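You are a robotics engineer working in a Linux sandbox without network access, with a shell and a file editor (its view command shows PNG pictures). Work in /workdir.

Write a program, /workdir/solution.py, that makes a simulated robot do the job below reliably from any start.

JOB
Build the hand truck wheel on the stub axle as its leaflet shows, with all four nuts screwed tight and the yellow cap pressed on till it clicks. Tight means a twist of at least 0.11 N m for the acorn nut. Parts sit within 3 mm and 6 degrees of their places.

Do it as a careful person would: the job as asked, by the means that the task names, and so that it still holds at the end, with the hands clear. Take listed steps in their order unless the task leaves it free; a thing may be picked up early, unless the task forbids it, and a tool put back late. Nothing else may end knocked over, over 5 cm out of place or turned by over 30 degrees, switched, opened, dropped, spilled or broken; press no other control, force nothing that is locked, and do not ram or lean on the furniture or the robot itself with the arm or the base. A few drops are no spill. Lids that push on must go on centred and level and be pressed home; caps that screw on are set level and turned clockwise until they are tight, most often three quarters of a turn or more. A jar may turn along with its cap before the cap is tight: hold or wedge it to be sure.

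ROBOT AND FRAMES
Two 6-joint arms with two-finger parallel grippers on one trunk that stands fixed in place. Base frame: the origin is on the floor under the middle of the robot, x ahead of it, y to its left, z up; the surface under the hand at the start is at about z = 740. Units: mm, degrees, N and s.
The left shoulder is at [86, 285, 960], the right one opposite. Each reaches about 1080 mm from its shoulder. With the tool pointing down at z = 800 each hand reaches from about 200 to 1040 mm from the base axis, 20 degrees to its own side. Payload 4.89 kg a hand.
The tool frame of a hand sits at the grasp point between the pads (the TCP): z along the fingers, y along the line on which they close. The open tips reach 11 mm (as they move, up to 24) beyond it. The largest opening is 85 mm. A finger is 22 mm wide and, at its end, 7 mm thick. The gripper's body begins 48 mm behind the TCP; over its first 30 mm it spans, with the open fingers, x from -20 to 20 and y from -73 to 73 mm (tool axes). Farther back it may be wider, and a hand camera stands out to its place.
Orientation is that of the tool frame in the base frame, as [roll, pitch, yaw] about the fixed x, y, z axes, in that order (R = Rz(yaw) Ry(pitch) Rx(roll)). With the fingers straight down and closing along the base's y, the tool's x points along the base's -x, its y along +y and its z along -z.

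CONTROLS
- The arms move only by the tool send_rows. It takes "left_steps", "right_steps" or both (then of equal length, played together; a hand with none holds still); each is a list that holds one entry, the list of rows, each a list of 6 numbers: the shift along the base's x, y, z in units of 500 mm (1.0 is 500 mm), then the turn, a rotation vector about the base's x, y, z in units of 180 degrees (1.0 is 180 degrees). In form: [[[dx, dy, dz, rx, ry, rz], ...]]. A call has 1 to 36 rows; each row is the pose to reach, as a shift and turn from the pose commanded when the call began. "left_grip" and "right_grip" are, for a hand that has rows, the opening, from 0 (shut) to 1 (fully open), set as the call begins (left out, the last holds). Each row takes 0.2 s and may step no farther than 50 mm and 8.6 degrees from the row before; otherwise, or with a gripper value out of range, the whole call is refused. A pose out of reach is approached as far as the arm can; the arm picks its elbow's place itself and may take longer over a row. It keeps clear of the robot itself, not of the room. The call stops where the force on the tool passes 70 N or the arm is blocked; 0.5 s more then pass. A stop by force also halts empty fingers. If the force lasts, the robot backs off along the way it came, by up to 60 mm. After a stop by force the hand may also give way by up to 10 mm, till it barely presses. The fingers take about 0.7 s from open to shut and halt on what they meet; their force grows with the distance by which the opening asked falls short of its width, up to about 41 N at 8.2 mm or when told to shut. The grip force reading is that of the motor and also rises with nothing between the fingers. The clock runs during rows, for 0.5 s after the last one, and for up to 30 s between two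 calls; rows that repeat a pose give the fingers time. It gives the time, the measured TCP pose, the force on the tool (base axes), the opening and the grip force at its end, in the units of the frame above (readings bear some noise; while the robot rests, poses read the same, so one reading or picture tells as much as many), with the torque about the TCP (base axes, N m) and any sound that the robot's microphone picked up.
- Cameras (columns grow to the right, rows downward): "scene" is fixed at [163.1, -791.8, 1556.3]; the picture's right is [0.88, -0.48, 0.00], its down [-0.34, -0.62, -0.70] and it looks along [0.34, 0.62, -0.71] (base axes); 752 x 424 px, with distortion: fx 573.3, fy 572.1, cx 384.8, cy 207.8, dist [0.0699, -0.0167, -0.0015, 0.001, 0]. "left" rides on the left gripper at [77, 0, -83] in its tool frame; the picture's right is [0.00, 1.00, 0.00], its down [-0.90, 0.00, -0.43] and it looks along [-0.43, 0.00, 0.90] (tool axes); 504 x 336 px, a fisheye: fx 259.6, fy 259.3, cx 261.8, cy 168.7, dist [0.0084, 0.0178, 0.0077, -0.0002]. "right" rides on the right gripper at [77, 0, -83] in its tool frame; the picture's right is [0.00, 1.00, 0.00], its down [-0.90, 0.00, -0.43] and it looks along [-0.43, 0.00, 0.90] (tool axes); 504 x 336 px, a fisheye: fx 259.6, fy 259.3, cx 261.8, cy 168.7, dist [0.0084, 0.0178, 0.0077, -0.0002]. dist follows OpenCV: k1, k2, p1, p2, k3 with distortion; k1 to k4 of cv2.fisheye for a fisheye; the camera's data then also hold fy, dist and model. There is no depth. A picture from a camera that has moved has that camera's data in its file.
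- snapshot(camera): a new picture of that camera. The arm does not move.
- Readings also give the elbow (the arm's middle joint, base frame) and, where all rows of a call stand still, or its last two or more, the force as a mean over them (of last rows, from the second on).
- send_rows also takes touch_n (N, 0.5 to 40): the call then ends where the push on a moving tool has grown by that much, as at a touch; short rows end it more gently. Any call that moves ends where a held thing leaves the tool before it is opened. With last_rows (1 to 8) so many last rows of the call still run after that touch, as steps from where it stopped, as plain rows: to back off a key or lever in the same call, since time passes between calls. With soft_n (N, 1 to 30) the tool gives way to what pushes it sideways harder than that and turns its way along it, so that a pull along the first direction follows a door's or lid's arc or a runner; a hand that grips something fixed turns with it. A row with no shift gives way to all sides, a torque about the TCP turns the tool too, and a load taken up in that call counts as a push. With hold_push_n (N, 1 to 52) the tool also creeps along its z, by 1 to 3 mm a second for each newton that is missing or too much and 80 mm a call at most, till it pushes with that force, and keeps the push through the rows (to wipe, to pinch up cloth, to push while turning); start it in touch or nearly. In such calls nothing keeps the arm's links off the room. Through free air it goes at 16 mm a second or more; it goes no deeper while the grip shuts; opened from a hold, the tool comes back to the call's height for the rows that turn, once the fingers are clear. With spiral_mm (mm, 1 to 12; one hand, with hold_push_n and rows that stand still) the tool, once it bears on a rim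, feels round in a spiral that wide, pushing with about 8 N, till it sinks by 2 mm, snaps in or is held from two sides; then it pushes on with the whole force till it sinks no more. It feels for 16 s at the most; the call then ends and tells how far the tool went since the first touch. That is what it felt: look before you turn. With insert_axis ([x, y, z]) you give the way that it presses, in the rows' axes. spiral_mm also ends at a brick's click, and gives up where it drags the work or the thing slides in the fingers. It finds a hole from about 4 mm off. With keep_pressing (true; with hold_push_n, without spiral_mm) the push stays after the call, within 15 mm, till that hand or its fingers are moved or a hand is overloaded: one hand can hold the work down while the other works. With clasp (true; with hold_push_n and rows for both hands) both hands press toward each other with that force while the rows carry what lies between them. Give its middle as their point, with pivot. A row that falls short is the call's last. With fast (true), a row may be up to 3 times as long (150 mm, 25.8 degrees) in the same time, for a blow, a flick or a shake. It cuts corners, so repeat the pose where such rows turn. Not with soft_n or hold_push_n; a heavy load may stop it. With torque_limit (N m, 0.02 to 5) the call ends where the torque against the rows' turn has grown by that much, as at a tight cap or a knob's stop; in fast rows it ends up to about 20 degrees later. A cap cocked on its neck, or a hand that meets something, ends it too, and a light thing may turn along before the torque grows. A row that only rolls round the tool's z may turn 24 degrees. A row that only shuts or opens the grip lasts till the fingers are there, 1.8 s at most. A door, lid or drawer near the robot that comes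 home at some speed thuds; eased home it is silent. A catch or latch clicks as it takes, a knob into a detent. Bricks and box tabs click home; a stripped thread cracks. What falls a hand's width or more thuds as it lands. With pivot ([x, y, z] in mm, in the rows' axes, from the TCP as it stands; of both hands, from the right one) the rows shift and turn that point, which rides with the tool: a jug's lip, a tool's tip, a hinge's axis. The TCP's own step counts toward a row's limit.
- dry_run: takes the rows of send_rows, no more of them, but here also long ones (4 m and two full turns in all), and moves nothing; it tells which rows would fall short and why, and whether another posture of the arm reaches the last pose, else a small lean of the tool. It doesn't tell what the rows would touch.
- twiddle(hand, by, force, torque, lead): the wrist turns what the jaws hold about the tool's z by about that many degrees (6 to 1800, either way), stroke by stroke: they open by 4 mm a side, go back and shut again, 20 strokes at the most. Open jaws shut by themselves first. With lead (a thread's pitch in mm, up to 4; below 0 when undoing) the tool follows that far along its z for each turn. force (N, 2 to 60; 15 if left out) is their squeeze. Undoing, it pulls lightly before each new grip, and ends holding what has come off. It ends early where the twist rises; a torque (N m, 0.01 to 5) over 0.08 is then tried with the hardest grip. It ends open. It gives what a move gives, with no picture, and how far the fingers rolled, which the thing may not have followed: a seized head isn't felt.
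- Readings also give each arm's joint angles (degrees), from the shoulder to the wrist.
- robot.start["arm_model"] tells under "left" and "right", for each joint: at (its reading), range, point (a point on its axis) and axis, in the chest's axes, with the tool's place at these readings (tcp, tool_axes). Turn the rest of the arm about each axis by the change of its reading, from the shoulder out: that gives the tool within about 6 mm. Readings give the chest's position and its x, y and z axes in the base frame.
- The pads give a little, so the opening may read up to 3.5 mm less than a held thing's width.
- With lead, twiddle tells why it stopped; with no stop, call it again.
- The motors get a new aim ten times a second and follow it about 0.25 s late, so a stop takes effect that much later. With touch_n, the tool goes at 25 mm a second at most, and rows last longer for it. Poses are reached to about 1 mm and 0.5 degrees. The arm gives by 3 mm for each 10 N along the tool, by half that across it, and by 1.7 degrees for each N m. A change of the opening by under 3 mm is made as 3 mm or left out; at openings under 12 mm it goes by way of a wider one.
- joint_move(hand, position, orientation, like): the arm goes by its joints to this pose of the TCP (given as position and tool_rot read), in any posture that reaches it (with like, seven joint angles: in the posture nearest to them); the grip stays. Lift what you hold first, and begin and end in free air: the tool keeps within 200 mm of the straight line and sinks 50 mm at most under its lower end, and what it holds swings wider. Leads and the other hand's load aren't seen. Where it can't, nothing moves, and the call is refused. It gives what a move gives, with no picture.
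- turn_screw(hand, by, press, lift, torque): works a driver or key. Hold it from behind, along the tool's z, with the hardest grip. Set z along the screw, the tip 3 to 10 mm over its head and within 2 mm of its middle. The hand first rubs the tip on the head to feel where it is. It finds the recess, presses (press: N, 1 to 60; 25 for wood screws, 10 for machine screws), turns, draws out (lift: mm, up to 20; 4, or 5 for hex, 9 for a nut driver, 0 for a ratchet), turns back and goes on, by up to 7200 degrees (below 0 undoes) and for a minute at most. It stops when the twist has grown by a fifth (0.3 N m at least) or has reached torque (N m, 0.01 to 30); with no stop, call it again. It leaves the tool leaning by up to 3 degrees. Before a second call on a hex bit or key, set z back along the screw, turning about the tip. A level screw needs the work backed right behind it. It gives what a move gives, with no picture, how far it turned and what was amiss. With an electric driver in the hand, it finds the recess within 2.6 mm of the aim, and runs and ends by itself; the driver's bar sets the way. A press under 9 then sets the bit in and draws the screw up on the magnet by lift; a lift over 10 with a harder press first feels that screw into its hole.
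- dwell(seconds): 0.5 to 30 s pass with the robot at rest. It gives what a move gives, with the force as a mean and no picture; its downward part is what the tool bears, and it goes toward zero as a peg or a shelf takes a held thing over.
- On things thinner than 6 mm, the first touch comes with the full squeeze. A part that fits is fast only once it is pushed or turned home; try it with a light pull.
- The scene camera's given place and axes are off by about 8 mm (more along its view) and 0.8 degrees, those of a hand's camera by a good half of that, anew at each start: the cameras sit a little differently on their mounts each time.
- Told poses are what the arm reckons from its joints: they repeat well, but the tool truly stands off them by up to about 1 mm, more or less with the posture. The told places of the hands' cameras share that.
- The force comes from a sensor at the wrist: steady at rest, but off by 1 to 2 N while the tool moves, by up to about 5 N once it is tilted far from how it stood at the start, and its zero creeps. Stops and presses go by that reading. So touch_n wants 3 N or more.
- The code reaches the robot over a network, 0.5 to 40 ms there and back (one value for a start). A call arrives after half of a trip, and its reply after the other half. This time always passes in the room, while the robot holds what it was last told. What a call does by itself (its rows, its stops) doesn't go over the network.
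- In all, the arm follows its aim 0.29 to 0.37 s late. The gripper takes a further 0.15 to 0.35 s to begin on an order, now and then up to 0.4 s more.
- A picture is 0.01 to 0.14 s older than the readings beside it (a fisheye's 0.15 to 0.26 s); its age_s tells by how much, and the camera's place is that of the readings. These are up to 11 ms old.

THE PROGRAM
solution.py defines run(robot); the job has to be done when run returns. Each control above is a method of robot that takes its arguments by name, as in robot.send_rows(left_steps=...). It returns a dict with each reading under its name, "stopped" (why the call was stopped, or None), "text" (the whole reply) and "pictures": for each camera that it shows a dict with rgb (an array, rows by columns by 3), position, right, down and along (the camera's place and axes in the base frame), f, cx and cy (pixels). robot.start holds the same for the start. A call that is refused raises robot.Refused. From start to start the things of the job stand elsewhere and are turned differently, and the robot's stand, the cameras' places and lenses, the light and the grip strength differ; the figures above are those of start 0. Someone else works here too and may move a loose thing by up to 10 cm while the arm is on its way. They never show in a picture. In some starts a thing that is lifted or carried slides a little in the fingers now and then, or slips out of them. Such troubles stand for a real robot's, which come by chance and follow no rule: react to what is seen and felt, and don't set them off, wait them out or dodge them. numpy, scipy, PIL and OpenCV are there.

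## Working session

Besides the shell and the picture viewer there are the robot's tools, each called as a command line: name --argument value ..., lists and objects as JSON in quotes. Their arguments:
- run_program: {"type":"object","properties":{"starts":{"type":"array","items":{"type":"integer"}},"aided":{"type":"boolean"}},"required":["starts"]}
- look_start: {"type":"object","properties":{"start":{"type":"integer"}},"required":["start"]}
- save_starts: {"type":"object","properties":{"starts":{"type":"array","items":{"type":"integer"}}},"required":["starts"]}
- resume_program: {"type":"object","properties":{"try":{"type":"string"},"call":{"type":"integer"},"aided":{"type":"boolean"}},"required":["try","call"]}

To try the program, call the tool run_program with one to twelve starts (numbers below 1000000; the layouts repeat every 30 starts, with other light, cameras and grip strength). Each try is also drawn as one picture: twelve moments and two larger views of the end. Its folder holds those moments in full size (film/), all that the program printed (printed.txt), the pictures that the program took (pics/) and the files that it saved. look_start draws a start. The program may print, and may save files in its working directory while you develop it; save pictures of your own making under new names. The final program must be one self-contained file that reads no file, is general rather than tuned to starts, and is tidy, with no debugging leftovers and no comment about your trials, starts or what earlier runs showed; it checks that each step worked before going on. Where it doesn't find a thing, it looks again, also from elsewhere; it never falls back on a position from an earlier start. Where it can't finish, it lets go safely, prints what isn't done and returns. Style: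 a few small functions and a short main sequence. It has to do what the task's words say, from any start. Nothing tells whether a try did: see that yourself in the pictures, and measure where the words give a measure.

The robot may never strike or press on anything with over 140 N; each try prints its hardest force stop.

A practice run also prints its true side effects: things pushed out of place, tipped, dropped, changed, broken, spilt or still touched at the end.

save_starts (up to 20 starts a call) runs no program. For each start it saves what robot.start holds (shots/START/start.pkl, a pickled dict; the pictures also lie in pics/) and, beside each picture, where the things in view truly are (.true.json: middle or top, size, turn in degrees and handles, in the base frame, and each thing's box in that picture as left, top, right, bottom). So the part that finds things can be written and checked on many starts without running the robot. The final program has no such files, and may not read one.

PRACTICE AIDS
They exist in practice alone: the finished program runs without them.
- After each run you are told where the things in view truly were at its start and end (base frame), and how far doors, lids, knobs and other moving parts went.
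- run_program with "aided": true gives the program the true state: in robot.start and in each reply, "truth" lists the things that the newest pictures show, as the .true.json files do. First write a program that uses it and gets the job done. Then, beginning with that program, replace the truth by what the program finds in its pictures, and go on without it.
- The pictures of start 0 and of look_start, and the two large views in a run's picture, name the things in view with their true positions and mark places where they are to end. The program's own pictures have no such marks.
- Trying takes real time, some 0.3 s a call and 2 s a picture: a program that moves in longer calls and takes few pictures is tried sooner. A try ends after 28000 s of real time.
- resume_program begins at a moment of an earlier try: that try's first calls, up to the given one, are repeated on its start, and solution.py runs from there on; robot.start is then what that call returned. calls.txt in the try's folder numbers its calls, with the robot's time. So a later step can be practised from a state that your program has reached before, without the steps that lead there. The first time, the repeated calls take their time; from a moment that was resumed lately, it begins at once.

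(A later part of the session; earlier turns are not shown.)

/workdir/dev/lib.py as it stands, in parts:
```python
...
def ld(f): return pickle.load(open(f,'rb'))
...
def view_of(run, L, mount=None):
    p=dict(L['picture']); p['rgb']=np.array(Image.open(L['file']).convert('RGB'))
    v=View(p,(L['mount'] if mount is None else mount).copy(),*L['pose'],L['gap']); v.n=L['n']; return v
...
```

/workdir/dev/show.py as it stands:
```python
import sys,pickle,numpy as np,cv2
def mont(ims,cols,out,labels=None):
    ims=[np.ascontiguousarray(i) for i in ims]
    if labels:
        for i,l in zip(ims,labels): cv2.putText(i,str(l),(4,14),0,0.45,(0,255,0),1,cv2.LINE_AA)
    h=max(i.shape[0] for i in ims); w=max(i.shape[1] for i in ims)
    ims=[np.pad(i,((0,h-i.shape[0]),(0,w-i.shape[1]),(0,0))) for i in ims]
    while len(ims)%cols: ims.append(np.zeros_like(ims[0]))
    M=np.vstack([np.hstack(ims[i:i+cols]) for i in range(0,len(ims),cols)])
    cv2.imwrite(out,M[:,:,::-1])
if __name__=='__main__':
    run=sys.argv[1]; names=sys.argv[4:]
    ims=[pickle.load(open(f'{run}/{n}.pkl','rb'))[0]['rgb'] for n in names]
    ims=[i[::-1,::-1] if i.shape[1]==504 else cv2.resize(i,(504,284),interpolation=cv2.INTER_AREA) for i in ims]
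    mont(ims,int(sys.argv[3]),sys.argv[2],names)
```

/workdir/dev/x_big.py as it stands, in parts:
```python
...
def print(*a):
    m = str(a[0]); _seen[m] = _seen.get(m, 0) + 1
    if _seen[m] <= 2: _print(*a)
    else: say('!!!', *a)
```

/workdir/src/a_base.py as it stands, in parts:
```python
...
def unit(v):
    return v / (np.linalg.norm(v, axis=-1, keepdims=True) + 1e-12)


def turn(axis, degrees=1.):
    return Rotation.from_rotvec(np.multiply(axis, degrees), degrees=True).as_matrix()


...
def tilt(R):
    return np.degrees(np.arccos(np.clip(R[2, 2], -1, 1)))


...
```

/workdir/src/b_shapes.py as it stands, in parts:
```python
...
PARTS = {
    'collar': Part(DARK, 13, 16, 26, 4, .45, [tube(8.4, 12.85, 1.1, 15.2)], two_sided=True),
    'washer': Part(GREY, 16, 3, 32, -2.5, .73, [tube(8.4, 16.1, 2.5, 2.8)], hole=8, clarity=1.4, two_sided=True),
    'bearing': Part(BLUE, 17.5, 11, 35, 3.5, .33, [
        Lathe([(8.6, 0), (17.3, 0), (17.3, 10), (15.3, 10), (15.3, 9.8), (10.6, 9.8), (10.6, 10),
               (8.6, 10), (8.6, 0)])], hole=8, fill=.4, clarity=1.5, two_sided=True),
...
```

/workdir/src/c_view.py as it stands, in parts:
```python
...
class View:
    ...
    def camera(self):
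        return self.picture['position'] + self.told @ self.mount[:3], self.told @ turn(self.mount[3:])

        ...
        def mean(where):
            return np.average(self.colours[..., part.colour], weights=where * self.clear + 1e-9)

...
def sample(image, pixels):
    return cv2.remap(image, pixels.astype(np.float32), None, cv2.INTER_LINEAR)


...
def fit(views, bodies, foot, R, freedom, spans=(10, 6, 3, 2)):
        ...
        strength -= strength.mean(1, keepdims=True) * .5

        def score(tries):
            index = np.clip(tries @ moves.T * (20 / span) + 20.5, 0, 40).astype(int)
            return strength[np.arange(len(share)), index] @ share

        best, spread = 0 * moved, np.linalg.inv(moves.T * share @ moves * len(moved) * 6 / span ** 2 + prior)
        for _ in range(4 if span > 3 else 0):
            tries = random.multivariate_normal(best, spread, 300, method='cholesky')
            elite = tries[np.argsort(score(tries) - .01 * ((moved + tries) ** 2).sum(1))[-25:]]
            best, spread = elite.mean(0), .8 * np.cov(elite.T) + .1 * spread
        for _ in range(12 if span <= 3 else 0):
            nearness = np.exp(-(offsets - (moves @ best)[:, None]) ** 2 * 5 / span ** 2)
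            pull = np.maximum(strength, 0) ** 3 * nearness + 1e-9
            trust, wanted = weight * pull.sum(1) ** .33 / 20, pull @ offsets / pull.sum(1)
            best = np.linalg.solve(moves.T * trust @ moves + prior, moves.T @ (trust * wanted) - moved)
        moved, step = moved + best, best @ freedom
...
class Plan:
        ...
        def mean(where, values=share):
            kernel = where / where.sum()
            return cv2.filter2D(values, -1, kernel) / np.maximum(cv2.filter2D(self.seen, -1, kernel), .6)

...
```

View /workdir/runs/043_start137/film.png

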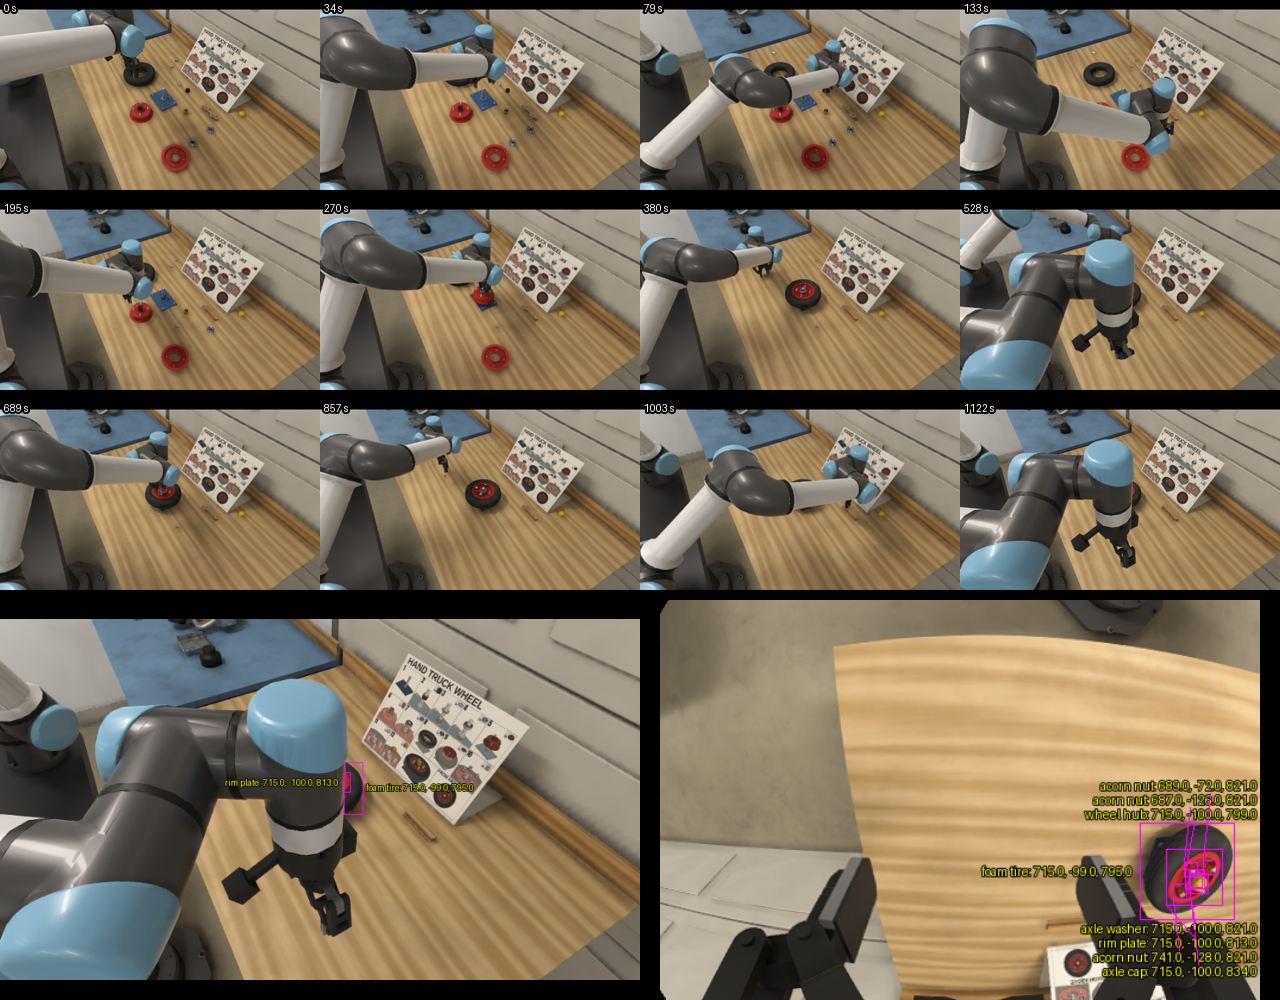

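```bash
cd /workdir; cp solution.py out/final_043.py; rm -rf src_v8; cp -r src src_v8; ls runs/043_start137 runs/043_start137/film; ls runs/043_start137/pics | tail -4; cat dev/t_exam.py | head -60
```

```text
runs/043_start137:
calls.txt
film
film.png
pics
printed.txt
solution.py

runs/043_start137/film:
00_0s.png
01_34s.png
02_79s.png
03_133s.png
04_195s.png
05_270s.png
06_380s.png
07_528s.png
08_689s.png
09_857s.png
10_1003s.png
11_1122s.png
712_right.json
712_right.png
723_right.json
723_right.png
# re-runs examine on the labelled set: t_exam.py [easy|hard|none] [every N] [-v] [RUN:N ..]
import sys; sys.path.insert(0,'/workdir/dev')
from lib import *
from multiprocessing import Pool
def table_of(c):
    s=c['state']; tb=Table(s['axle']); tb.wheel,tb.wheel_yaw,tb.leaflet,tb.rests,tb.mounted=s['wheel'],s['wheel_yaw'],[Post(*p) for p in s['leaflet']],[Post(*p) for p in s['rests']],STEPS[:s['done']]
    tb.things=[Thing(*t) for t in s['things']]
    if c['yaw']: tb.wheel,tb.wheel_yaw=c['yaw']
    return tb
def kind_of(t): return KIND.get(t['name'].split()[-1])
def loose(c,r=30):
    ax=c['state']['axle']; out=[]
    for t in c['truth']:
        d=apart(t['centre'],ax); k=kind_of(t); level=t['tilt']<3 or t['tilt']>177
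        if k not in twins(c['kind']) or apart(t['centre'],c['at'])>r+PARTS[c['kind']].radius/3 or d<3 and level: continue
        hub=[h for h in c['truth'] if kind_of(h)=='hub']
        if k=='nut' and level and abs(d-38)<2 and hub and abs((heading(t['centre']-ax)-hub[0]['yaw'])%90-45)<4: continue
        out.append(t)
    return out
def group(c):
    ts=loose(c,22)
    if not loose(c,45): return 'none'
    if not ts: return 'edge'
    return 'hard' if c['state']['done']>3 and apart(ts[0]['centre'],c['state']['axle'])<125 or ts[0]['centre'][2]>772 else 'easy'
class Stub(Cell):
    def __init__(s,tb,views): s.table,s.views,s.setbacks=tb,views,0
    def look_at(s,*a): return s.views
def one(c):
    cv2.setNumThreads(1)
    tb=table_of(c); th=Thing(c['kind'],c['at']); tb.things.append(th); t0=time.process_time()
    r=Stub(tb,[view_of(c['run'],L) for L in c['two']]).examine(th,c['kind']); dt=time.process_time()-t0
    ts=loose(c,45); t=min(ts,key=lambda t:np.linalg.norm(t['centre']-(r.at if r else c['at'])),default=None)
    if not r: res='ok' if not t else 'miss'
    elif not t or np.linalg.norm(r.at-t['centre'])>12: res='false'
    elif kind_of(t)!=r.kind: res='kind'
    else:
        a=tilt(r.pose[1]); good=abs(a-t['tilt'])<13 or PARTS[r.kind].two_sided and abs(180-a-t['tilt'])<13
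        res='ok' if good and np.linalg.norm(r.at-t['centre'])<3 else 'pose'
    ax=c['state']['axle']; f=lambda p:'%d,%d,%d'%tuple(np.round(p))
    return group(c),res,dt,f"{c['run'][1:3]}_{c['run'][9:]}:{c['n']} {c['kind']}@{f(c['at'])} -> {r and f'{r.kind} {f(r.at)} t{tilt(r.pose[1]):.0f}'} | {t and f'{kind_of(t)} '+f(t['centre'])+' t%d r%d'%(t['tilt'],apart(t['centre'],ax))}"
SET=ld('/workdir/out/examset.pkl')
def pick(name):
    run,n=name.split(':'); return next(c for c in SET if f"{c['run'][1:3]}_{c['run'][9:]}"==run and c['n']==int(n))
if __name__=='__main__':
    a=sys.argv[1:]; C=[pick(x) for x in a if ':' in x] or [c for c in SET if group(c) in a]
    if 'every' in a: C=C[::int(a[a.index('every')+1])]
    with Pool(2) as p: R=p.map(one,C,4)
    from collections import Counter
    for g,res,dt,s in R:
        if res!='ok' and '-q' not in a or '-v' in a: print(g,res,s)
    print(sorted(Counter(r[:2] for r in R).items()),'cpu %.2f'%np.mean([r[2] for r in R]))
```

View /workdir/runs/043_start137/pics/723_right.png

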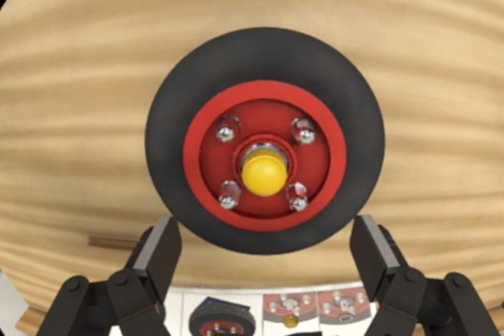

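```bash
cd /workdir; cat dev/lib.py; ls dev; python3 - <<'EOF'
import sys; sys.path.insert(0,'/workdir/dev')
from t_exam import *
BIG=ld('/workdir/out/bigset.pkl')
from collections import Counter
ax=lambda c:c['state']['axle']
seen=Counter((c['run'],c['kind'],tuple(np.round((np.array(c['true']['centre'])-ax(c))/4)*4),c['true']['tilt']) for c in BIG)
for k,v in seen.items(): print(k,v)
print(BIG[0]['true'])
EOF
```

```text
import glob,pickle,sys,time,re,os
for _f in sorted(glob.glob('/workdir/src/[a-y]_*.py')): exec(compile(open(_f).read(),_f,'exec'))
sys.path.insert(0,'/workdir/dev')
from show import mont
np.set_printoptions(suppress=True,precision=2,linewidth=200)
def ld(f): return pickle.load(open(f,'rb'))
def overlay(v,bodies,foot,R,size=300,half=None):
    eye,_=v.camera(); P,_=contour(bodies,(eye-foot)@R); q=v.pixels(P@R.T+foot)
    c=(q.min(0)+q.max(0))/2; h=half or np.abs(q-c).max()*1.3; k=size/2/h
    A=np.array([[k,0,size/2-k*c[0]],[0,k,size/2-k*c[1]]])
    im=cv2.warpAffine(v.picture['rgb'],A,(size,size),flags=cv2.INTER_CUBIC)
    for w in q: cv2.circle(im,tuple(int(round(a)) for a in A@[*w,1]),1 if size>250 else 0,(0,255,0),-1)
    return im[::-1,::-1]
CAL=ld('/workdir/out/cal.pkl')
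KIND={'collar':'collar','washer':'washer','bearing':'bearing','hub':'hub','sleeve':'sleeve','tire':'tire','plate':'rim','nut':'nut','cap':'cap'}
def truth_pose(t):
    k=KIND[t['name'].split()[-1]]; c=np.array(t['centre'],float)
    if t['tilt']<10: R=turn(Z,t['yaw'])
    elif k=='nut': R=turn(Z,t['yaw']+90)@turn(Y,-90)
    else: R=turn(Y,-t['tilt'])
    return c-R[:,2]*t['size'][2]/2,R
def pairs(kinds=None):
    for f in sorted(glob.glob('/workdir/runs/013_start*/*_a.pkl')):
        run='runs/'+f.split('/')[-2]; tag=f.split('/')[-1][:-6]; k=KIND[re.sub(r'\d','',tag)]
        if kinds and k not in kinds: continue
        m=CAL[run,'left' if k=='nut' else 'right'].copy()
        (pa,ra),(pb,rb)=ld(f),ld(f[:-5]+'b.pkl')
        c=np.array(pb['position'])+150*np.array(pb['along'])
        ts=[t for t in rb['truth'] if KIND.get(t['name'].split()[-1])==k]
        t=min(ts,key=lambda t:np.linalg.norm(t['centre']-c))
        yield run,tag,k,[V(pa,m),V(pb,m)],t

CAMAX=Rotation.from_matrix(np.array([[0,1,0],[-.9,0,-.43],[-.43,0,.9]]).T).as_matrix()
def toolpose(p):
    A=np.column_stack([p[a] for a in ('right','down','along')]); R=Rotation.from_matrix(A@CAMAX.T).as_matrix()
    return np.array(p['position'])-R@[77,0,-83],R
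def V(p,m,gap=85): return View(p,m,*toolpose(p),gap)
SHAPES={k:p.bodies for k,p in PARTS.items()}; SHAPES['stand']=STAND
from PIL import Image
def looks(run):
    Ls=ld(f'/workdir/runs/{run}/looks.pkl'); fs=sorted((f for f in glob.glob(f'/workdir/runs/{run}/pics/*.png') if not os.path.basename(f).startswith('000')),key=lambda f:int(os.path.basename(f).split('_')[0]))
    if len(fs)!=len(Ls): print('pics',len(fs),'looks',len(Ls))
    for L,f in zip(Ls,fs): L['file']=f
    return Ls
def view_of(run, L, mount=None):
    p=dict(L['picture']); p['rgb']=np.array(Image.open(L['file']).convert('RGB'))
    v=View(p,(L['mount'] if mount is None else mount).copy(),*L['pose'],L['gap']); v.n=L['n']; return v
def mounts(run): 
    s=ld(f'/workdir/runs/{run}/states.pkl'); s=s[min(s)]; return dict(right=s['arms'][0][0],left=s['arms'][1][0]),s
base.py
build.py
cal1.py
collect_close.py
collect_survey.py
crop.py
ed.py
footer.py
geo.py
geo2.py
layouts.py
lg.sh
lib.py
meas.py
mkbig.py
mkset.py
mont.py
motion.py
pm.py
show.py
slips.py
stat.py
sv.py
t_aim.py
t_aimstat.py
t_b.py
t_big.py
t_cal.py
t_clar.py
t_col.py
t_exam.py
t_fit.py
t_grip.py
t_hyp.py
t_hyp2.py
t_hyp3.py
t_mask.py
t_meas.py
t_nut.py
t_on.py
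t_plan.py
t_see.py
t_shape.py
t_slip.py
t_slips.py
t_sv.py
t_tight.py
t_tire.py
t_tire2.py
t_tire3.py
t_twin.py
t_up.py
t_w.py
t_wash.py
undist.py
unused.py
x_big.py
x_drop.py
x_dry.py
x_flip.py
x_hook.py
x_hook2.py
x_juggle.py
x_over.py
x_push.py
x_wash.py
x_wheel.py
('020_start43', 'tire', (np.float64(-4.0), np.float64(176.0), np.float64(24.0)), 0) 1
('020_start46', 'hub', (np.float64(-176.0), np.float64(-8.0), np.float64(24.0)), 0) 1
('020_start47', 'hub', (np.float64(-152.0), np.float64(-24.0), np.float64(24.0)), 0) 1
('020_start49', 'hub', (np.float64(-52.0), np.float64(-176.0), np.float64(24.0)), 0) 1
('020_start49', 'tire', (np.float64(116.0), np.float64(-400.0), np.float64(32.0)), 4) 3
('020_start49', 'tire', (np.float64(4.0), np.float64(4.0), np.float64(32.0)), 0) 2
('020_start49', 'tire', (np.float64(20.0), np.float64(16.0), np.float64(32.0)), 5) 4
('020_start50', 'hub', (np.float64(-168.0), np.float64(-36.0), np.float64(24.0)), 0) 1
('020_start51', 'hub', (np.float64(-168.0), np.float64(16.0), np.float64(24.0)), 0) 1
('020_start52', 'hub', (np.float64(-28.0), np.float64(-168.0), np.float64(24.0)), 0) 1
('021_start34', 'hub', (np.float64(-108.0), np.float64(-96.0), np.float64(24.0)), 0) 1
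('021_start36', 'hub', (np.float64(-152.0), np.float64(-84.0), np.float64(24.0)), 0) 1
('021_start36', 'tire', (np.float64(44.0), np.float64(168.0), np.float64(24.0)), 0) 1
('021_start56', 'hub', (np.float64(-120.0), np.float64(-60.0), np.float64(24.0)), 0) 1
('021_start57', 'hub', (np.float64(-136.0), np.float64(-96.0), np.float64(24.0)), 0) 1
('021_start58', 'hub', (np.float64(-144.0), np.float64(-96.0), np.float64(24.0)), 0) 1
('022_start60', 'hub', (np.float64(-220.0), np.float64(16.0), np.float64(24.0)), 180) 3
('022_start63', 'hub', (np.float64(116.0), np.float64(52.0), np.float64(24.0)), 0) 1
('022_start63', 'hub', (np.float64(112.0), np.float64(60.0), np.float64(24.0)), 0) 2
('022_start63', 'hub', (np.float64(108.0), np.float64(56.0), np.float64(32.0)), 4) 2
('022_start64', 'hub', (np.float64(-108.0), np.float64(-96.0), np.float64(24.0)), 0) 1
('022_start64', 'rim', (np.float64(-20.0), np.float64(-60.0), np.float64(88.0)), 6) 5
('022_start65', 'tire', (np.float64(20.0), np.float64(148.0), np.float64(40.0)), 11) 2
('022_start66', 'hub', (np.float64(-152.0), np.float64(-88.0), np.float64(24.0)), 0) 1
('022_start66', 'tire', (np.float64(-0.0), np.float64(8.0), np.float64(76.0)), 21) 3
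('022_start66', 'tire', (np.float64(0.0), np.float64(-8.0), np.float64(32.0)), 0) 2
('022_start66', 'tire', (np.float64(4.0), np.float64(-4.0), np.float64(32.0)), 0) 2
('025_start68', 'hub', (np.float64(-172.0), np.float64(-40.0), np.float64(24.0)), 0) 1
('025_start69', 'tire', (np.float64(32.0), np.float64(184.0), np.float64(24.0)), 0) 2
('025_start71', 'hub', (np.float64(-108.0), np.float64(-152.0), np.float64(24.0)), 0) 1
('025_start73', 'tire', (np.float64(-4.0), np.float64(176.0), np.float64(24.0)), 0) 1
('025_start73', 'tire', (np.float64(-16.0), np.float64(164.0), np.float64(24.0)), 0) 2
('026_start71', 'hub', (np.float64(-108.0), np.float64(-152.0), np.float64(24.0)), 0) 1
('026_start75', 'rim', (np.float64(-0.0), np.float64(-0.0), np.float64(88.0)), 13) 3
('026_start75', 'rim', (np.float64(-4.0), np.float64(0.0), np.float64(88.0)), 13) 1
('026_start76', 'hub', (np.float64(-180.0), np.float64(-8.0), np.float64(24.0)), 0) 1
('026_start77', 'hub', (np.float64(-152.0), np.float64(-24.0), np.float64(24.0)), 0) 1
('026_start79', 'hub', (np.float64(-52.0), np.float64(-176.0), np.float64(24.0)), 0) 1
('026_start80', 'hub', (np.float64(-172.0), np.float64(-32.0), np.float64(24.0)), 0) 1
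('027_start81', 'hub', (np.float64(-168.0), np.float64(16.0), np.float64(24.0)), 0) 1
('027_start82', 'hub', (np.float64(-28.0), np.float64(-168.0), np.float64(24.0)), 0) 1
('027_start86', 'hub', (np.float64(-120.0), np.float64(-60.0), np.float64(24.0)), 0) 1
('027_start87', 'hub', (np.float64(-136.0), np.float64(-96.0), np.float64(24.0)), 0) 1
('027_start88', 'hub', (np.float64(-144.0), np.float64(-100.0), np.float64(24.0)), 0) 1
('027_start89', 'hub', (np.float64(-16.0), np.float64(-176.0), np.float64(24.0)), 0) 1
('028_start112', 'hub', (np.float64(-28.0), np.float64(-168.0), np.float64(24.0)), 0) 1
('028_start114', 'tire', (np.float64(-8.0), np.float64(176.0), np.float64(24.0)), 0) 2
('028_start93', 'hub', (np.float64(116.0), np.float64(52.0), np.float64(24.0)), 0) 1
('028_start94', 'hub', (np.float64(-108.0), np.float64(-96.0), np.float64(24.0)), 0) 1
('028_start96', 'hub', (np.float64(-152.0), np.float64(-84.0), np.float64(24.0)), 0) 1
('028_start96', 'tire', (np.float64(44.0), np.float64(168.0), np.float64(24.0)), 0) 1
('028_start98', 'hub', (np.float64(-172.0), np.float64(-40.0), np.float64(24.0)), 0) 1
('034_start63', 'hub', (np.float64(116.0), np.float64(52.0), np.float64(24.0)), 0) 2
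('034_start63', 'rim', (np.float64(0.0), np.float64(-72.0), np.float64(88.0)), 6) 6
('034_start63', 'rim', (np.float64(-84.0), np.float64(60.0), np.float64(56.0)), 75) 6
('034_start63', 'rim', (np.float64(-108.0), np.float64(68.0), np.float64(44.0)), 48) 6
('034_start64', 'hub', (np.float64(-108.0), np.float64(-96.0), np.float64(24.0)), 0) 1
('034_start69', 'tire', (np.float64(4.0), np.float64(124.0), np.float64(60.0)), 25) 2
('034_start69', 'rim', (np.float64(-36.0), np.float64(-144.0), np.float64(32.0)), 34) 1
('034_start69', 'rim', (np.float64(-112.0), np.float64(-112.0), np.float64(8.0)), 0) 1
('034_start73', 'tire', (np.float64(-4.0), np.float64(176.0), np.float64(24.0)), 0) 1
('034_start77', 'hub', (np.float64(-152.0), np.float64(-24.0), np.float64(24.0)), 0) 1
('034_start81', 'hub', (np.float64(-168.0), np.float64(16.0), np.float64(24.0)), 0) 2
('034_start81', 'hub', (np.float64(-164.0), np.float64(16.0), np.float64(24.0)), 0) 1
('034_start81', 'hub', (np.float64(-164.0), np.float64(20.0), np.float64(24.0)), 0) 1
('034_start81', 'hub', (np.float64(-160.0), np.float64(20.0), np.float64(24.0)), 0) 3
('034_start81', 'hub', (np.float64(-156.0), np.float64(24.0), np.float64(24.0)), 0) 3
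('034_start81', 'hub', (np.float64(-152.0), np.float64(24.0), np.float64(24.0)), 0) 3
('034_start81', 'hub', (np.float64(-144.0), np.float64(28.0), np.float64(24.0)), 0) 2
('034_start81', 'tire', (np.float64(8.0), np.float64(56.0), np.float64(76.0)), 41) 5
('034_start81', 'tire', (np.float64(-0.0), np.float64(36.0), np.float64(72.0)), 34) 4
('034_start81', 'tire', (np.float64(0.0), np.float64(36.0), np.float64(72.0)), 33) 1
('034_start81', 'tire', (np.float64(12.0), np.float64(36.0), np.float64(72.0)), 34) 1
('034_start81', 'tire', (np.float64(-24.0), np.float64(32.0), np.float64(72.0)), 35) 4
('034_start84', 'hub', (np.float64(-56.0), np.float64(-180.0), np.float64(24.0)), 0) 2
('034_start84', 'tire', (np.float64(-0.0), np.float64(40.0), np.float64(72.0)), 34) 6
('034_start84', 'tire', (np.float64(32.0), np.float64(12.0), np.float64(72.0)), 34) 6
('034_start84', 'tire', (np.float64(28.0), np.float64(8.0), np.float64(72.0)), 36) 6
('034_start84', 'tire', (np.float64(36.0), np.float64(20.0), np.float64(72.0)), 34) 6
('034_start84', 'tire', (np.float64(32.0), np.float64(16.0), np.float64(72.0)), 35) 2
('034_start87', 'hub', (np.float64(-136.0), np.float64(-96.0), np.float64(24.0)), 0) 1
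('041_start116', 'hub', (np.float64(-120.0), np.float64(-60.0), np.float64(24.0)), 0) 1
('041_start117', 'hub', (np.float64(-136.0), np.float64(-96.0), np.float64(24.0)), 0) 1
('041_start118', 'hub', (np.float64(-144.0), np.float64(-100.0), np.float64(24.0)), 0) 1
('041_start119', 'hub', (np.float64(-16.0), np.float64(-172.0), np.float64(24.0)), 0) 1
('041_start123', 'hub', (np.float64(116.0), np.float64(52.0), np.float64(24.0)), 0) 1
('041_start124', 'hub', (np.float64(-108.0), np.float64(-96.0), np.float64(24.0)), 0) 1
('041_start126', 'hub', (np.float64(-152.0), np.float64(-84.0), np.float64(24.0)), 0) 1
('041_start126', 'tire', (np.float64(44.0), np.float64(168.0), np.float64(24.0)), 0) 1
('042_start67', 'rim', (np.float64(8.0), np.float64(-60.0), np.float64(88.0)), 6) 6
('042_start68', 'hub', (np.float64(-172.0), np.float64(-40.0), np.float64(24.0)), 0) 1
('042_start68', 'hub', (np.float64(-228.0), np.float64(-48.0), np.float64(24.0)), 180) 1
('042_start69', 'hub', (np.float64(24.0), np.float64(-108.0), np.float64(32.0)), 5) 2
('042_start70', 'hub', (np.float64(-196.0), np.float64(-88.0), np.float64(24.0)), 180) 2
('042_start70', 'tire', (np.float64(-0.0), np.float64(12.0), np.float64(76.0)), 22) 2
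('042_start70', 'rim', (np.float64(-28.0), np.float64(-56.0), np.float64(88.0)), 6) 3
('042_start71', 'hub', (np.float64(-108.0), np.float64(-152.0), np.float64(24.0)), 0) 1
('042_start71', 'tire', (np.float64(-72.0), np.float64(104.0), np.float64(60.0)), 25) 4
('042_start71', 'rim', (np.float64(-32.0), np.float64(-160.0), np.float64(8.0)), 0) 1
('042_start72', 'tire', (np.float64(-60.0), np.float64(80.0), np.float64(68.0)), 34) 6
('042_start73', 'tire', (np.float64(-4.0), np.float64(176.0), np.float64(24.0)), 0) 1
('042_start73', 'rim', (np.float64(-40.0), np.float64(-124.0), np.float64(44.0)), 48) 6
('042_start74', 'hub', (np.float64(-12.0), np.float64(-84.0), np.float64(32.0)), 6) 2
('042_start74', 'tire', (np.float64(-64.0), np.float64(72.0), np.float64(72.0)), 34) 4
('042_start74', 'rim', (np.float64(16.0), np.float64(-60.0), np.float64(88.0)), 6) 3
('042_start75', 'hub', (np.float64(-76.0), np.float64(-72.0), np.float64(32.0)), 4) 2
('042_start75', 'tire', (np.float64(-20.0), np.float64(152.0), np.float64(40.0)), 10) 2
('042_start75', 'rim', (np.float64(-8.0), np.float64(-36.0), np.float64(96.0)), 12) 3
('042_start76', 'hub', (np.float64(-180.0), np.float64(-8.0), np.float64(24.0)), 0) 1
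('042_start76', 'tire', (np.float64(-56.0), np.float64(160.0), np.float64(28.0)), 1) 2
('042_start76', 'rim', (np.float64(0.0), np.float64(-36.0), np.float64(96.0)), 12) 3
('042_start77', 'hub', (np.float64(-152.0), np.float64(-24.0), np.float64(24.0)), 0) 1
('042_start77', 'tire', (np.float64(-16.0), np.float64(120.0), np.float64(60.0)), 25) 2
('042_start77', 'rim', (np.float64(-12.0), np.float64(-32.0), np.float64(96.0)), 12) 3
('042_start78', 'tire', (np.float64(-4.0), np.float64(36.0), np.float64(72.0)), 36) 2
{'name': 'foam tire', 'centre': [561.0, 26.0, 766.0], 'size': [200.0, 200.0, 52.0], 'yaw': 143.0, 'tilt': 0, 'foot_top_z': [740.0, 792.0]}
```

```bash
cd /workdir; cat dev/show.py | head -30; cat > /tmp/m1.py <<'EOF'
import sys; sys.path.insert(0,'/workdir/dev')
from t_exam import *
BIG=ld('/workdir/out/bigset.pkl')
want=[('042_start67','rim'),('042_start76','rim'),('042_start73','rim'),('034_start69','rim'),('042_start72','tire'),('042_start71','tire'),('042_start70','tire'),('034_start84','tire')]
ims=[]
for run,k in want:
    c=[c for c in BIG if c['run']==run and c['kind']==k and c['true']['tilt']>4][0]
    print(run,k,c['n'],c['true'])
    ims+=[view_of(run,L).picture['rgb'] for L in c['two']]
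rows=[np.hstack(ims[i:i+4]) for i in range(0,len(ims),4)]
Image.fromarray(np.vstack(rows)).resize((1600,1066)).save('/workdir/out/m1.png')
EOF
python3 /tmp/m1.py
```

```text
import sys,pickle,numpy as np,cv2
def mont(ims,cols,out,labels=None):
    ims=[np.ascontiguousarray(i) for i in ims]
    if labels:
        for i,l in zip(ims,labels): cv2.putText(i,str(l),(4,14),0,0.45,(0,255,0),1,cv2.LINE_AA)
    h=max(i.shape[0] for i in ims); w=max(i.shape[1] for i in ims)
    ims=[np.pad(i,((0,h-i.shape[0]),(0,w-i.shape[1]),(0,0))) for i in ims]
    while len(ims)%cols: ims.append(np.zeros_like(ims[0]))
    M=np.vstack([np.hstack(ims[i:i+cols]) for i in range(0,len(ims),cols)])
    cv2.imwrite(out,M[:,:,::-1])
if __name__=='__main__':
    run=sys.argv[1]; names=sys.argv[4:]
    ims=[pickle.load(open(f'{run}/{n}.pkl','rb'))[0]['rgb'] for n in names]
    ims=[i[::-1,::-1] if i.shape[1]==504 else cv2.resize(i,(504,284),interpolation=cv2.INTER_AREA) for i in ims]
    mont(ims,int(sys.argv[3]),sys.argv[2],names)
042_start67 rim 285 {'name': 'rim plate', 'centre': [622.0, -211.0, 829.0], 'size': [124.0, 124.0, 12.0], 'yaw': 175.0, 'tilt': 6, 'foot_top_z': [815.0, 842.0]}
042_start76 rim 282 {'name': 'rim plate', 'centre': [567.0, -184.0, 837.0], 'size': [124.0, 124.0, 12.0], 'yaw': -174.0, 'tilt': 12, 'foot_top_z': [817.0, 857.0]}
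042_start73 rim 285 {'name': 'rim plate', 'centre': [524.0, -273.0, 784.0], 'size': [124.0, 124.0, 12.0], 'yaw': 85.0, 'tilt': 48, 'foot_top_z': [726.0, 843.0]}
034_start69 rim 261 {'name': 'rim plate', 'centre': [678.0, -243.0, 773.0], 'size': [124.0, 124.0, 12.0], 'yaw': -174.0, 'tilt': 34, 'foot_top_z': [720.0, 825.0]}
042_start72 tire 287 {'name': 'foam tire', 'centre': [505.0, -119.0, 809.0], 'size': [200.0, 200.0, 52.0], 'yaw': 127.0, 'tilt': 34, 'foot_top_z': [722.0, 896.0]}
042_start71 tire 231 {'name': 'foam tire', 'centre': [543.0, -45.0, 799.0], 'size': [200.0, 200.0, 52.0], 'yaw': 177.0, 'tilt': 25, 'foot_top_z': [716.0, 882.0]}
042_start70 tire 288 {'name': 'foam tire', 'centre': [665.0, -87.0, 816.0], 'size': [200.0, 200.0, 52.0], 'yaw': -96.0, 'tilt': 22, 'foot_top_z': [749.0, 884.0]}
034_start84 tire 357 {'name': 'foam tire', 'centre': [563.0, -161.0, 810.0], 'size': [200.0, 200.0, 52.0], 'yaw': 141.0, 'tilt': 34, 'foot_top_z': [709.0, 911.0]}
```

View /workdir/out/m1.png

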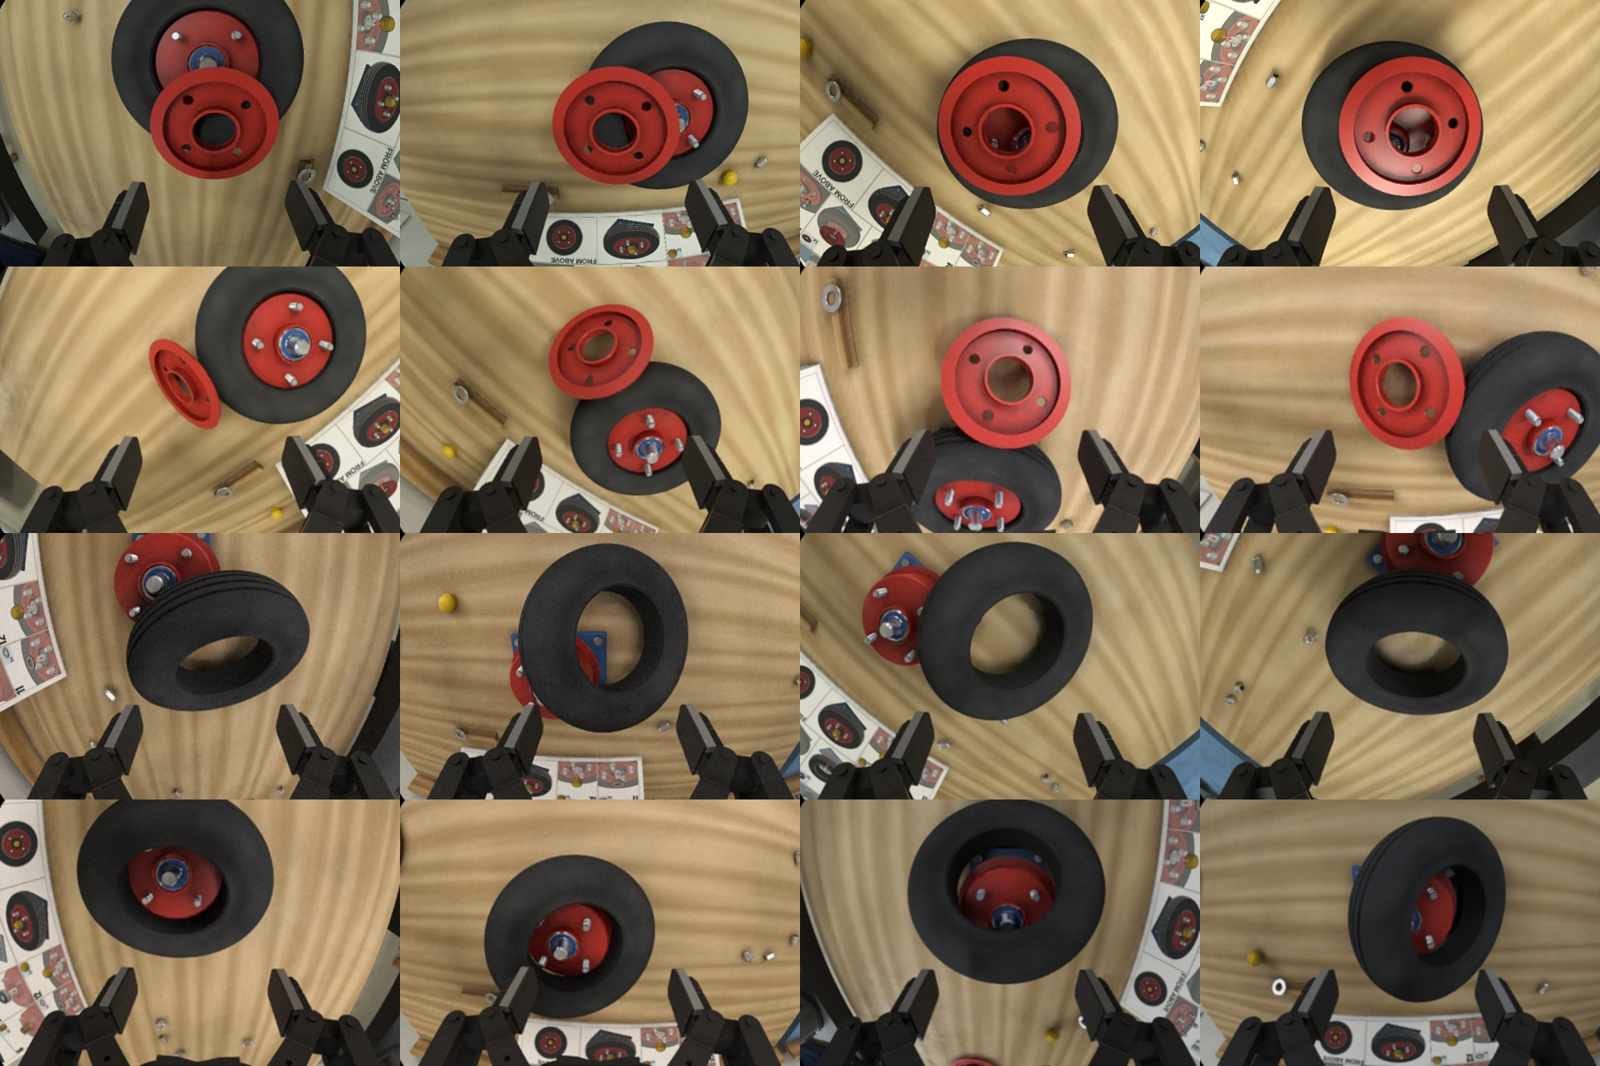

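```bash
cd /workdir; cat > dev/t_cover.py <<'EOF'
import sys; sys.path.insert(0,'/workdir/dev')
from t_exam import *
BIG=ld('/workdir/out/bigset.pkl')
def cover(views, part, middle, R, N=200, it=6, th=.7):
    points, random = part.points(-part.height / 2 * Z, np.eye(3)), np.random.default_rng(0)
    points, best, spread = random.choice(points, 80), np.zeros(5), np.eye(5) * 25 ** 2
    for _ in range(it):
        tries = random.multivariate_normal(best, spread, N, method='cholesky')
        middles, turns = middle + tries[:, :3], R @ turn(tries[:, 3:] @ [X, Y])
        scores = 0
        for view in views:
            pixels, rays = view.pixels(middles[:, None] + points @ turns.swapaxes(1, 2)), view.camera()[0] - middles
            facing = abs((unit(rays) * turns[..., 2]).sum(1))
            size = (facing + .64 * part.height / part.radius * np.sqrt(1 - facing ** 2)) / (rays ** 2).sum(1)
            scores += size * ((sample(view.colours, pixels)[..., part.colour] - th) * sample(view.clear, pixels)).mean(1)
        elite = tries[np.argsort(scores)[-N//10:]]
        best, spread = elite.mean(0), np.cov(elite.T) + .15 * spread
    return scores.max(), middle + best[:3], R @ turn(best[3:] @ [X, Y])
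def one(c):
    cv2.setNumThreads(1)
    t=c['true']; ctr=np.array(t['centre'],float); vs=[view_of(c['run'],L) for L in c['two']]; part=PARTS[c['kind']]
    rnd=np.random.default_rng(c['n']); start=ctr+unit(rnd.normal(size=3))*40; t0=time.process_time()
    seeds=[np.eye(3)]+[turn(Z,w)@turn(Y,50) for w in range(0,360,60)]
    res=sorted((cover(vs,part,start,R) for R in seeds),key=lambda r:-r[0])
    f=lambda r:'%.1f d%.0f t%.0f'%(r[0]*1e6,np.linalg.norm(r[1]-ctr),min(tilt(r[2]),180-tilt(r[2])))
    return f"{c['run'][1:3]}_{c['run'][9:]}:{c['n']} {c['kind']} t{t['tilt']} | "+' | '.join(map(f,res[:4]))+' %.2fs'%(time.process_time()-t0)
if __name__=='__main__':
    C=[c for c in BIG if 3<c['true']['tilt']<170][::3]
    with Pool(2) as p: print('\n'.join(p.map(one,C)))
EOF
python3 dev/t_cover.py
```

```text
20_49:234 tire t4 | 5.3 d8 t8 | 4.9 d8 t13 | 4.9 d7 t11 | 4.8 d15 t24 0.19s
20_49:370 tire t5 | 8.9 d8 t3 | 8.7 d7 t16 | 8.4 d6 t14 | 8.4 d7 t15 0.18s
20_49:395 tire t5 | 10.5 d10 t8 | 10.5 d11 t3 | 10.4 d12 t7 | 10.4 d10 t12 0.19s
22_64:280 rim t6 | 8.7 d7 t18 | 7.9 d5 t17 | 7.9 d5 t14 | 7.7 d6 t27 0.17s
22_64:327 rim t6 | 12.5 d2 t10 | 11.7 d1 t10 | 11.4 d6 t32 | 11.3 d3 t10 0.16s
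22_65:279 tire t11 | 12.6 d8 t18 | 12.5 d8 t6 | 12.3 d11 t18 | 12.3 d8 t7 0.19s
22_66:630 tire t21 | 8.3 d11 t19 | 8.2 d10 t24 | 8.1 d8 t21 | 7.9 d9 t23 0.17s
26_75:816 rim t13 | 1.0 d56 t61 | 1.0 d61 t58 | 0.6 d76 t64 | 0.4 d81 t66 0.16s
34_63:505 rim t6 | 22.9 d4 t10 | 22.4 d5 t17 | 21.8 d15 t38 | 21.4 d10 t37 0.19s
34_63:709 rim t6 | 6.0 d39 t61 | 6.0 d26 t62 | 6.0 d29 t65 | 5.8 d36 t71 0.19s
34_63:1358 rim t75 | 5.2 d11 t75 | 5.2 d13 t76 | 4.9 d12 t75 | 4.6 d26 t69 0.15s
34_63:1424 rim t75 | 1.4 d36 t73 | 0.7 d103 t77 | 0.6 d105 t77 | 0.6 d116 t86 0.16s
34_63:1686 rim t48 | 9.0 d7 t50 | 8.8 d16 t49 | 8.6 d4 t50 | 8.4 d8 t47 0.15s
34_63:1787 rim t48 | 7.4 d6 t49 | 6.9 d4 t50 | 6.6 d7 t49 | 6.3 d2 t45 0.15s
34_69:221 tire t25 | 14.2 d5 t31 | 13.6 d9 t23 | 13.6 d10 t25 | 13.3 d8 t24 0.19s
34_81:546 tire t41 | 10.7 d7 t47 | 10.3 d10 t39 | 10.2 d9 t32 | 10.2 d7 t46 0.17s
34_81:598 tire t41 | 10.3 d10 t40 | 10.3 d7 t44 | 10.3 d10 t37 | 10.1 d15 t39 0.18s
34_81:661 tire t34 | 15.4 d14 t31 | 14.8 d15 t25 | 14.2 d8 t37 | 14.1 d15 t25 0.19s
34_81:700 tire t34 | 14.0 d13 t32 | 13.6 d14 t34 | 13.6 d13 t31 | 12.6 d18 t30 0.21s
34_81:731 tire t35 | 12.1 d7 t39 | 12.0 d11 t28 | 11.8 d7 t36 | 11.5 d15 t25 0.18s
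34_84:362 tire t34 | 8.0 d13 t35 | 7.8 d28 t23 | 7.7 d23 t23 | 7.6 d18 t32 0.18s
34_84:399 tire t34 | 11.4 d25 t18 | 11.3 d17 t24 | 11.3 d28 t42 | 10.8 d27 t16 0.19s
34_84:539 tire t34 | 9.0 d11 t36 | 8.9 d11 t36 | 8.8 d9 t34 | 8.4 d22 t28 0.17s
34_84:557 tire t34 | 12.0 d11 t34 | 12.0 d17 t31 | 11.9 d23 t27 | 11.7 d22 t22 0.19s
34_84:648 tire t36 | 6.9 d36 t41 | 6.3 d13 t40 | 6.3 d40 t87 | 6.3 d23 t37 0.19s
34_84:718 tire t36 | 9.3 d11 t36 | 9.1 d12 t36 | 8.9 d12 t38 | 8.8 d10 t34 0.18s
34_84:1220 tire t34 | 7.9 d24 t29 | 7.7 d11 t37 | 7.4 d23 t32 | 6.9 d46 t16 0.19s
34_84:1286 tire t34 | 15.6 d10 t26 | 14.7 d21 t8 | 14.5 d12 t29 | 14.4 d12 t31 0.18s
34_84:1396 tire t35 | 14.4 d13 t28 | 14.2 d10 t33 | 14.1 d7 t38 | 13.7 d8 t37 0.20s
42_67:295 rim t6 | 8.5 d4 t5 | 7.4 d9 t14 | 7.4 d6 t8 | 7.3 d5 t7 0.16s
42_67:353 rim t6 | 11.7 d2 t5 | 11.6 d2 t11 | 11.6 d3 t12 | 11.4 d3 t12 0.17s
42_70:288 tire t22 | 9.7 d14 t27 | 9.3 d12 t17 | 9.3 d11 t18 | 8.8 d11 t28 0.18s
42_70:334 rim t6 | 7.4 d35 t38 | 6.7 d42 t53 | 6.3 d50 t47 | 5.5 d59 t52 0.15s
42_71:236 tire t25 | 9.0 d10 t26 | 9.0 d13 t20 | 8.9 d11 t27 | 8.5 d22 t22 0.17s
42_72:287 tire t34 | 10.3 d12 t35 | 9.9 d15 t29 | 9.7 d17 t27 | 9.7 d12 t36 0.18s
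42_72:330 tire t34 | 9.6 d10 t30 | 9.5 d7 t37 | 9.1 d11 t31 | 9.1 d9 t36 0.17s
42_73:285 rim t48 | 6.6 d6 t43 | 6.3 d3 t50 | 6.2 d6 t49 | 5.8 d10 t48 0.15s
42_73:350 rim t48 | 6.0 d6 t49 | 5.8 d3 t50 | 5.6 d6 t45 | 5.4 d7 t49 0.16s
42_74:161 hub t6 | 9.4 d9 t5 | 9.4 d6 t7 | 9.4 d12 t28 | 8.9 d12 t43 0.16s
42_74:244 tire t34 | 7.8 d14 t35 | 7.7 d22 t23 | 7.7 d19 t26 | 7.7 d18 t29 0.19s
42_74:332 rim t6 | 11.0 d8 t21 | 10.9 d6 t12 | 10.7 d3 t24 | 10.7 d8 t11 0.17s
42_75:160 hub t4 | 2.9 d41 t51 | 2.5 d54 t40 | 2.5 d46 t40 | 2.4 d40 t47 0.14s
42_75:243 tire t10 | 10.8 d14 t13 | 10.7 d14 t6 | 10.5 d13 t4 | 10.5 d12 t13 0.19s
42_75:320 rim t12 | 10.6 d5 t17 | 10.5 d9 t23 | 10.0 d14 t26 | 9.9 d8 t12 0.15s
42_76:329 rim t12 | 16.2 d10 t22 | 16.2 d5 t3 | 15.6 d4 t5 | 15.6 d12 t37 0.16s
42_77:269 rim t12 | 11.2 d5 t12 | 11.0 d10 t12 | 10.3 d11 t9 | 10.0 d14 t32 0.16s
42_78:215 tire t36 | 10.8 d10 t24 | 10.7 d8 t31 | 10.7 d8 t34 | 10.6 d4 t40 0.18s
```

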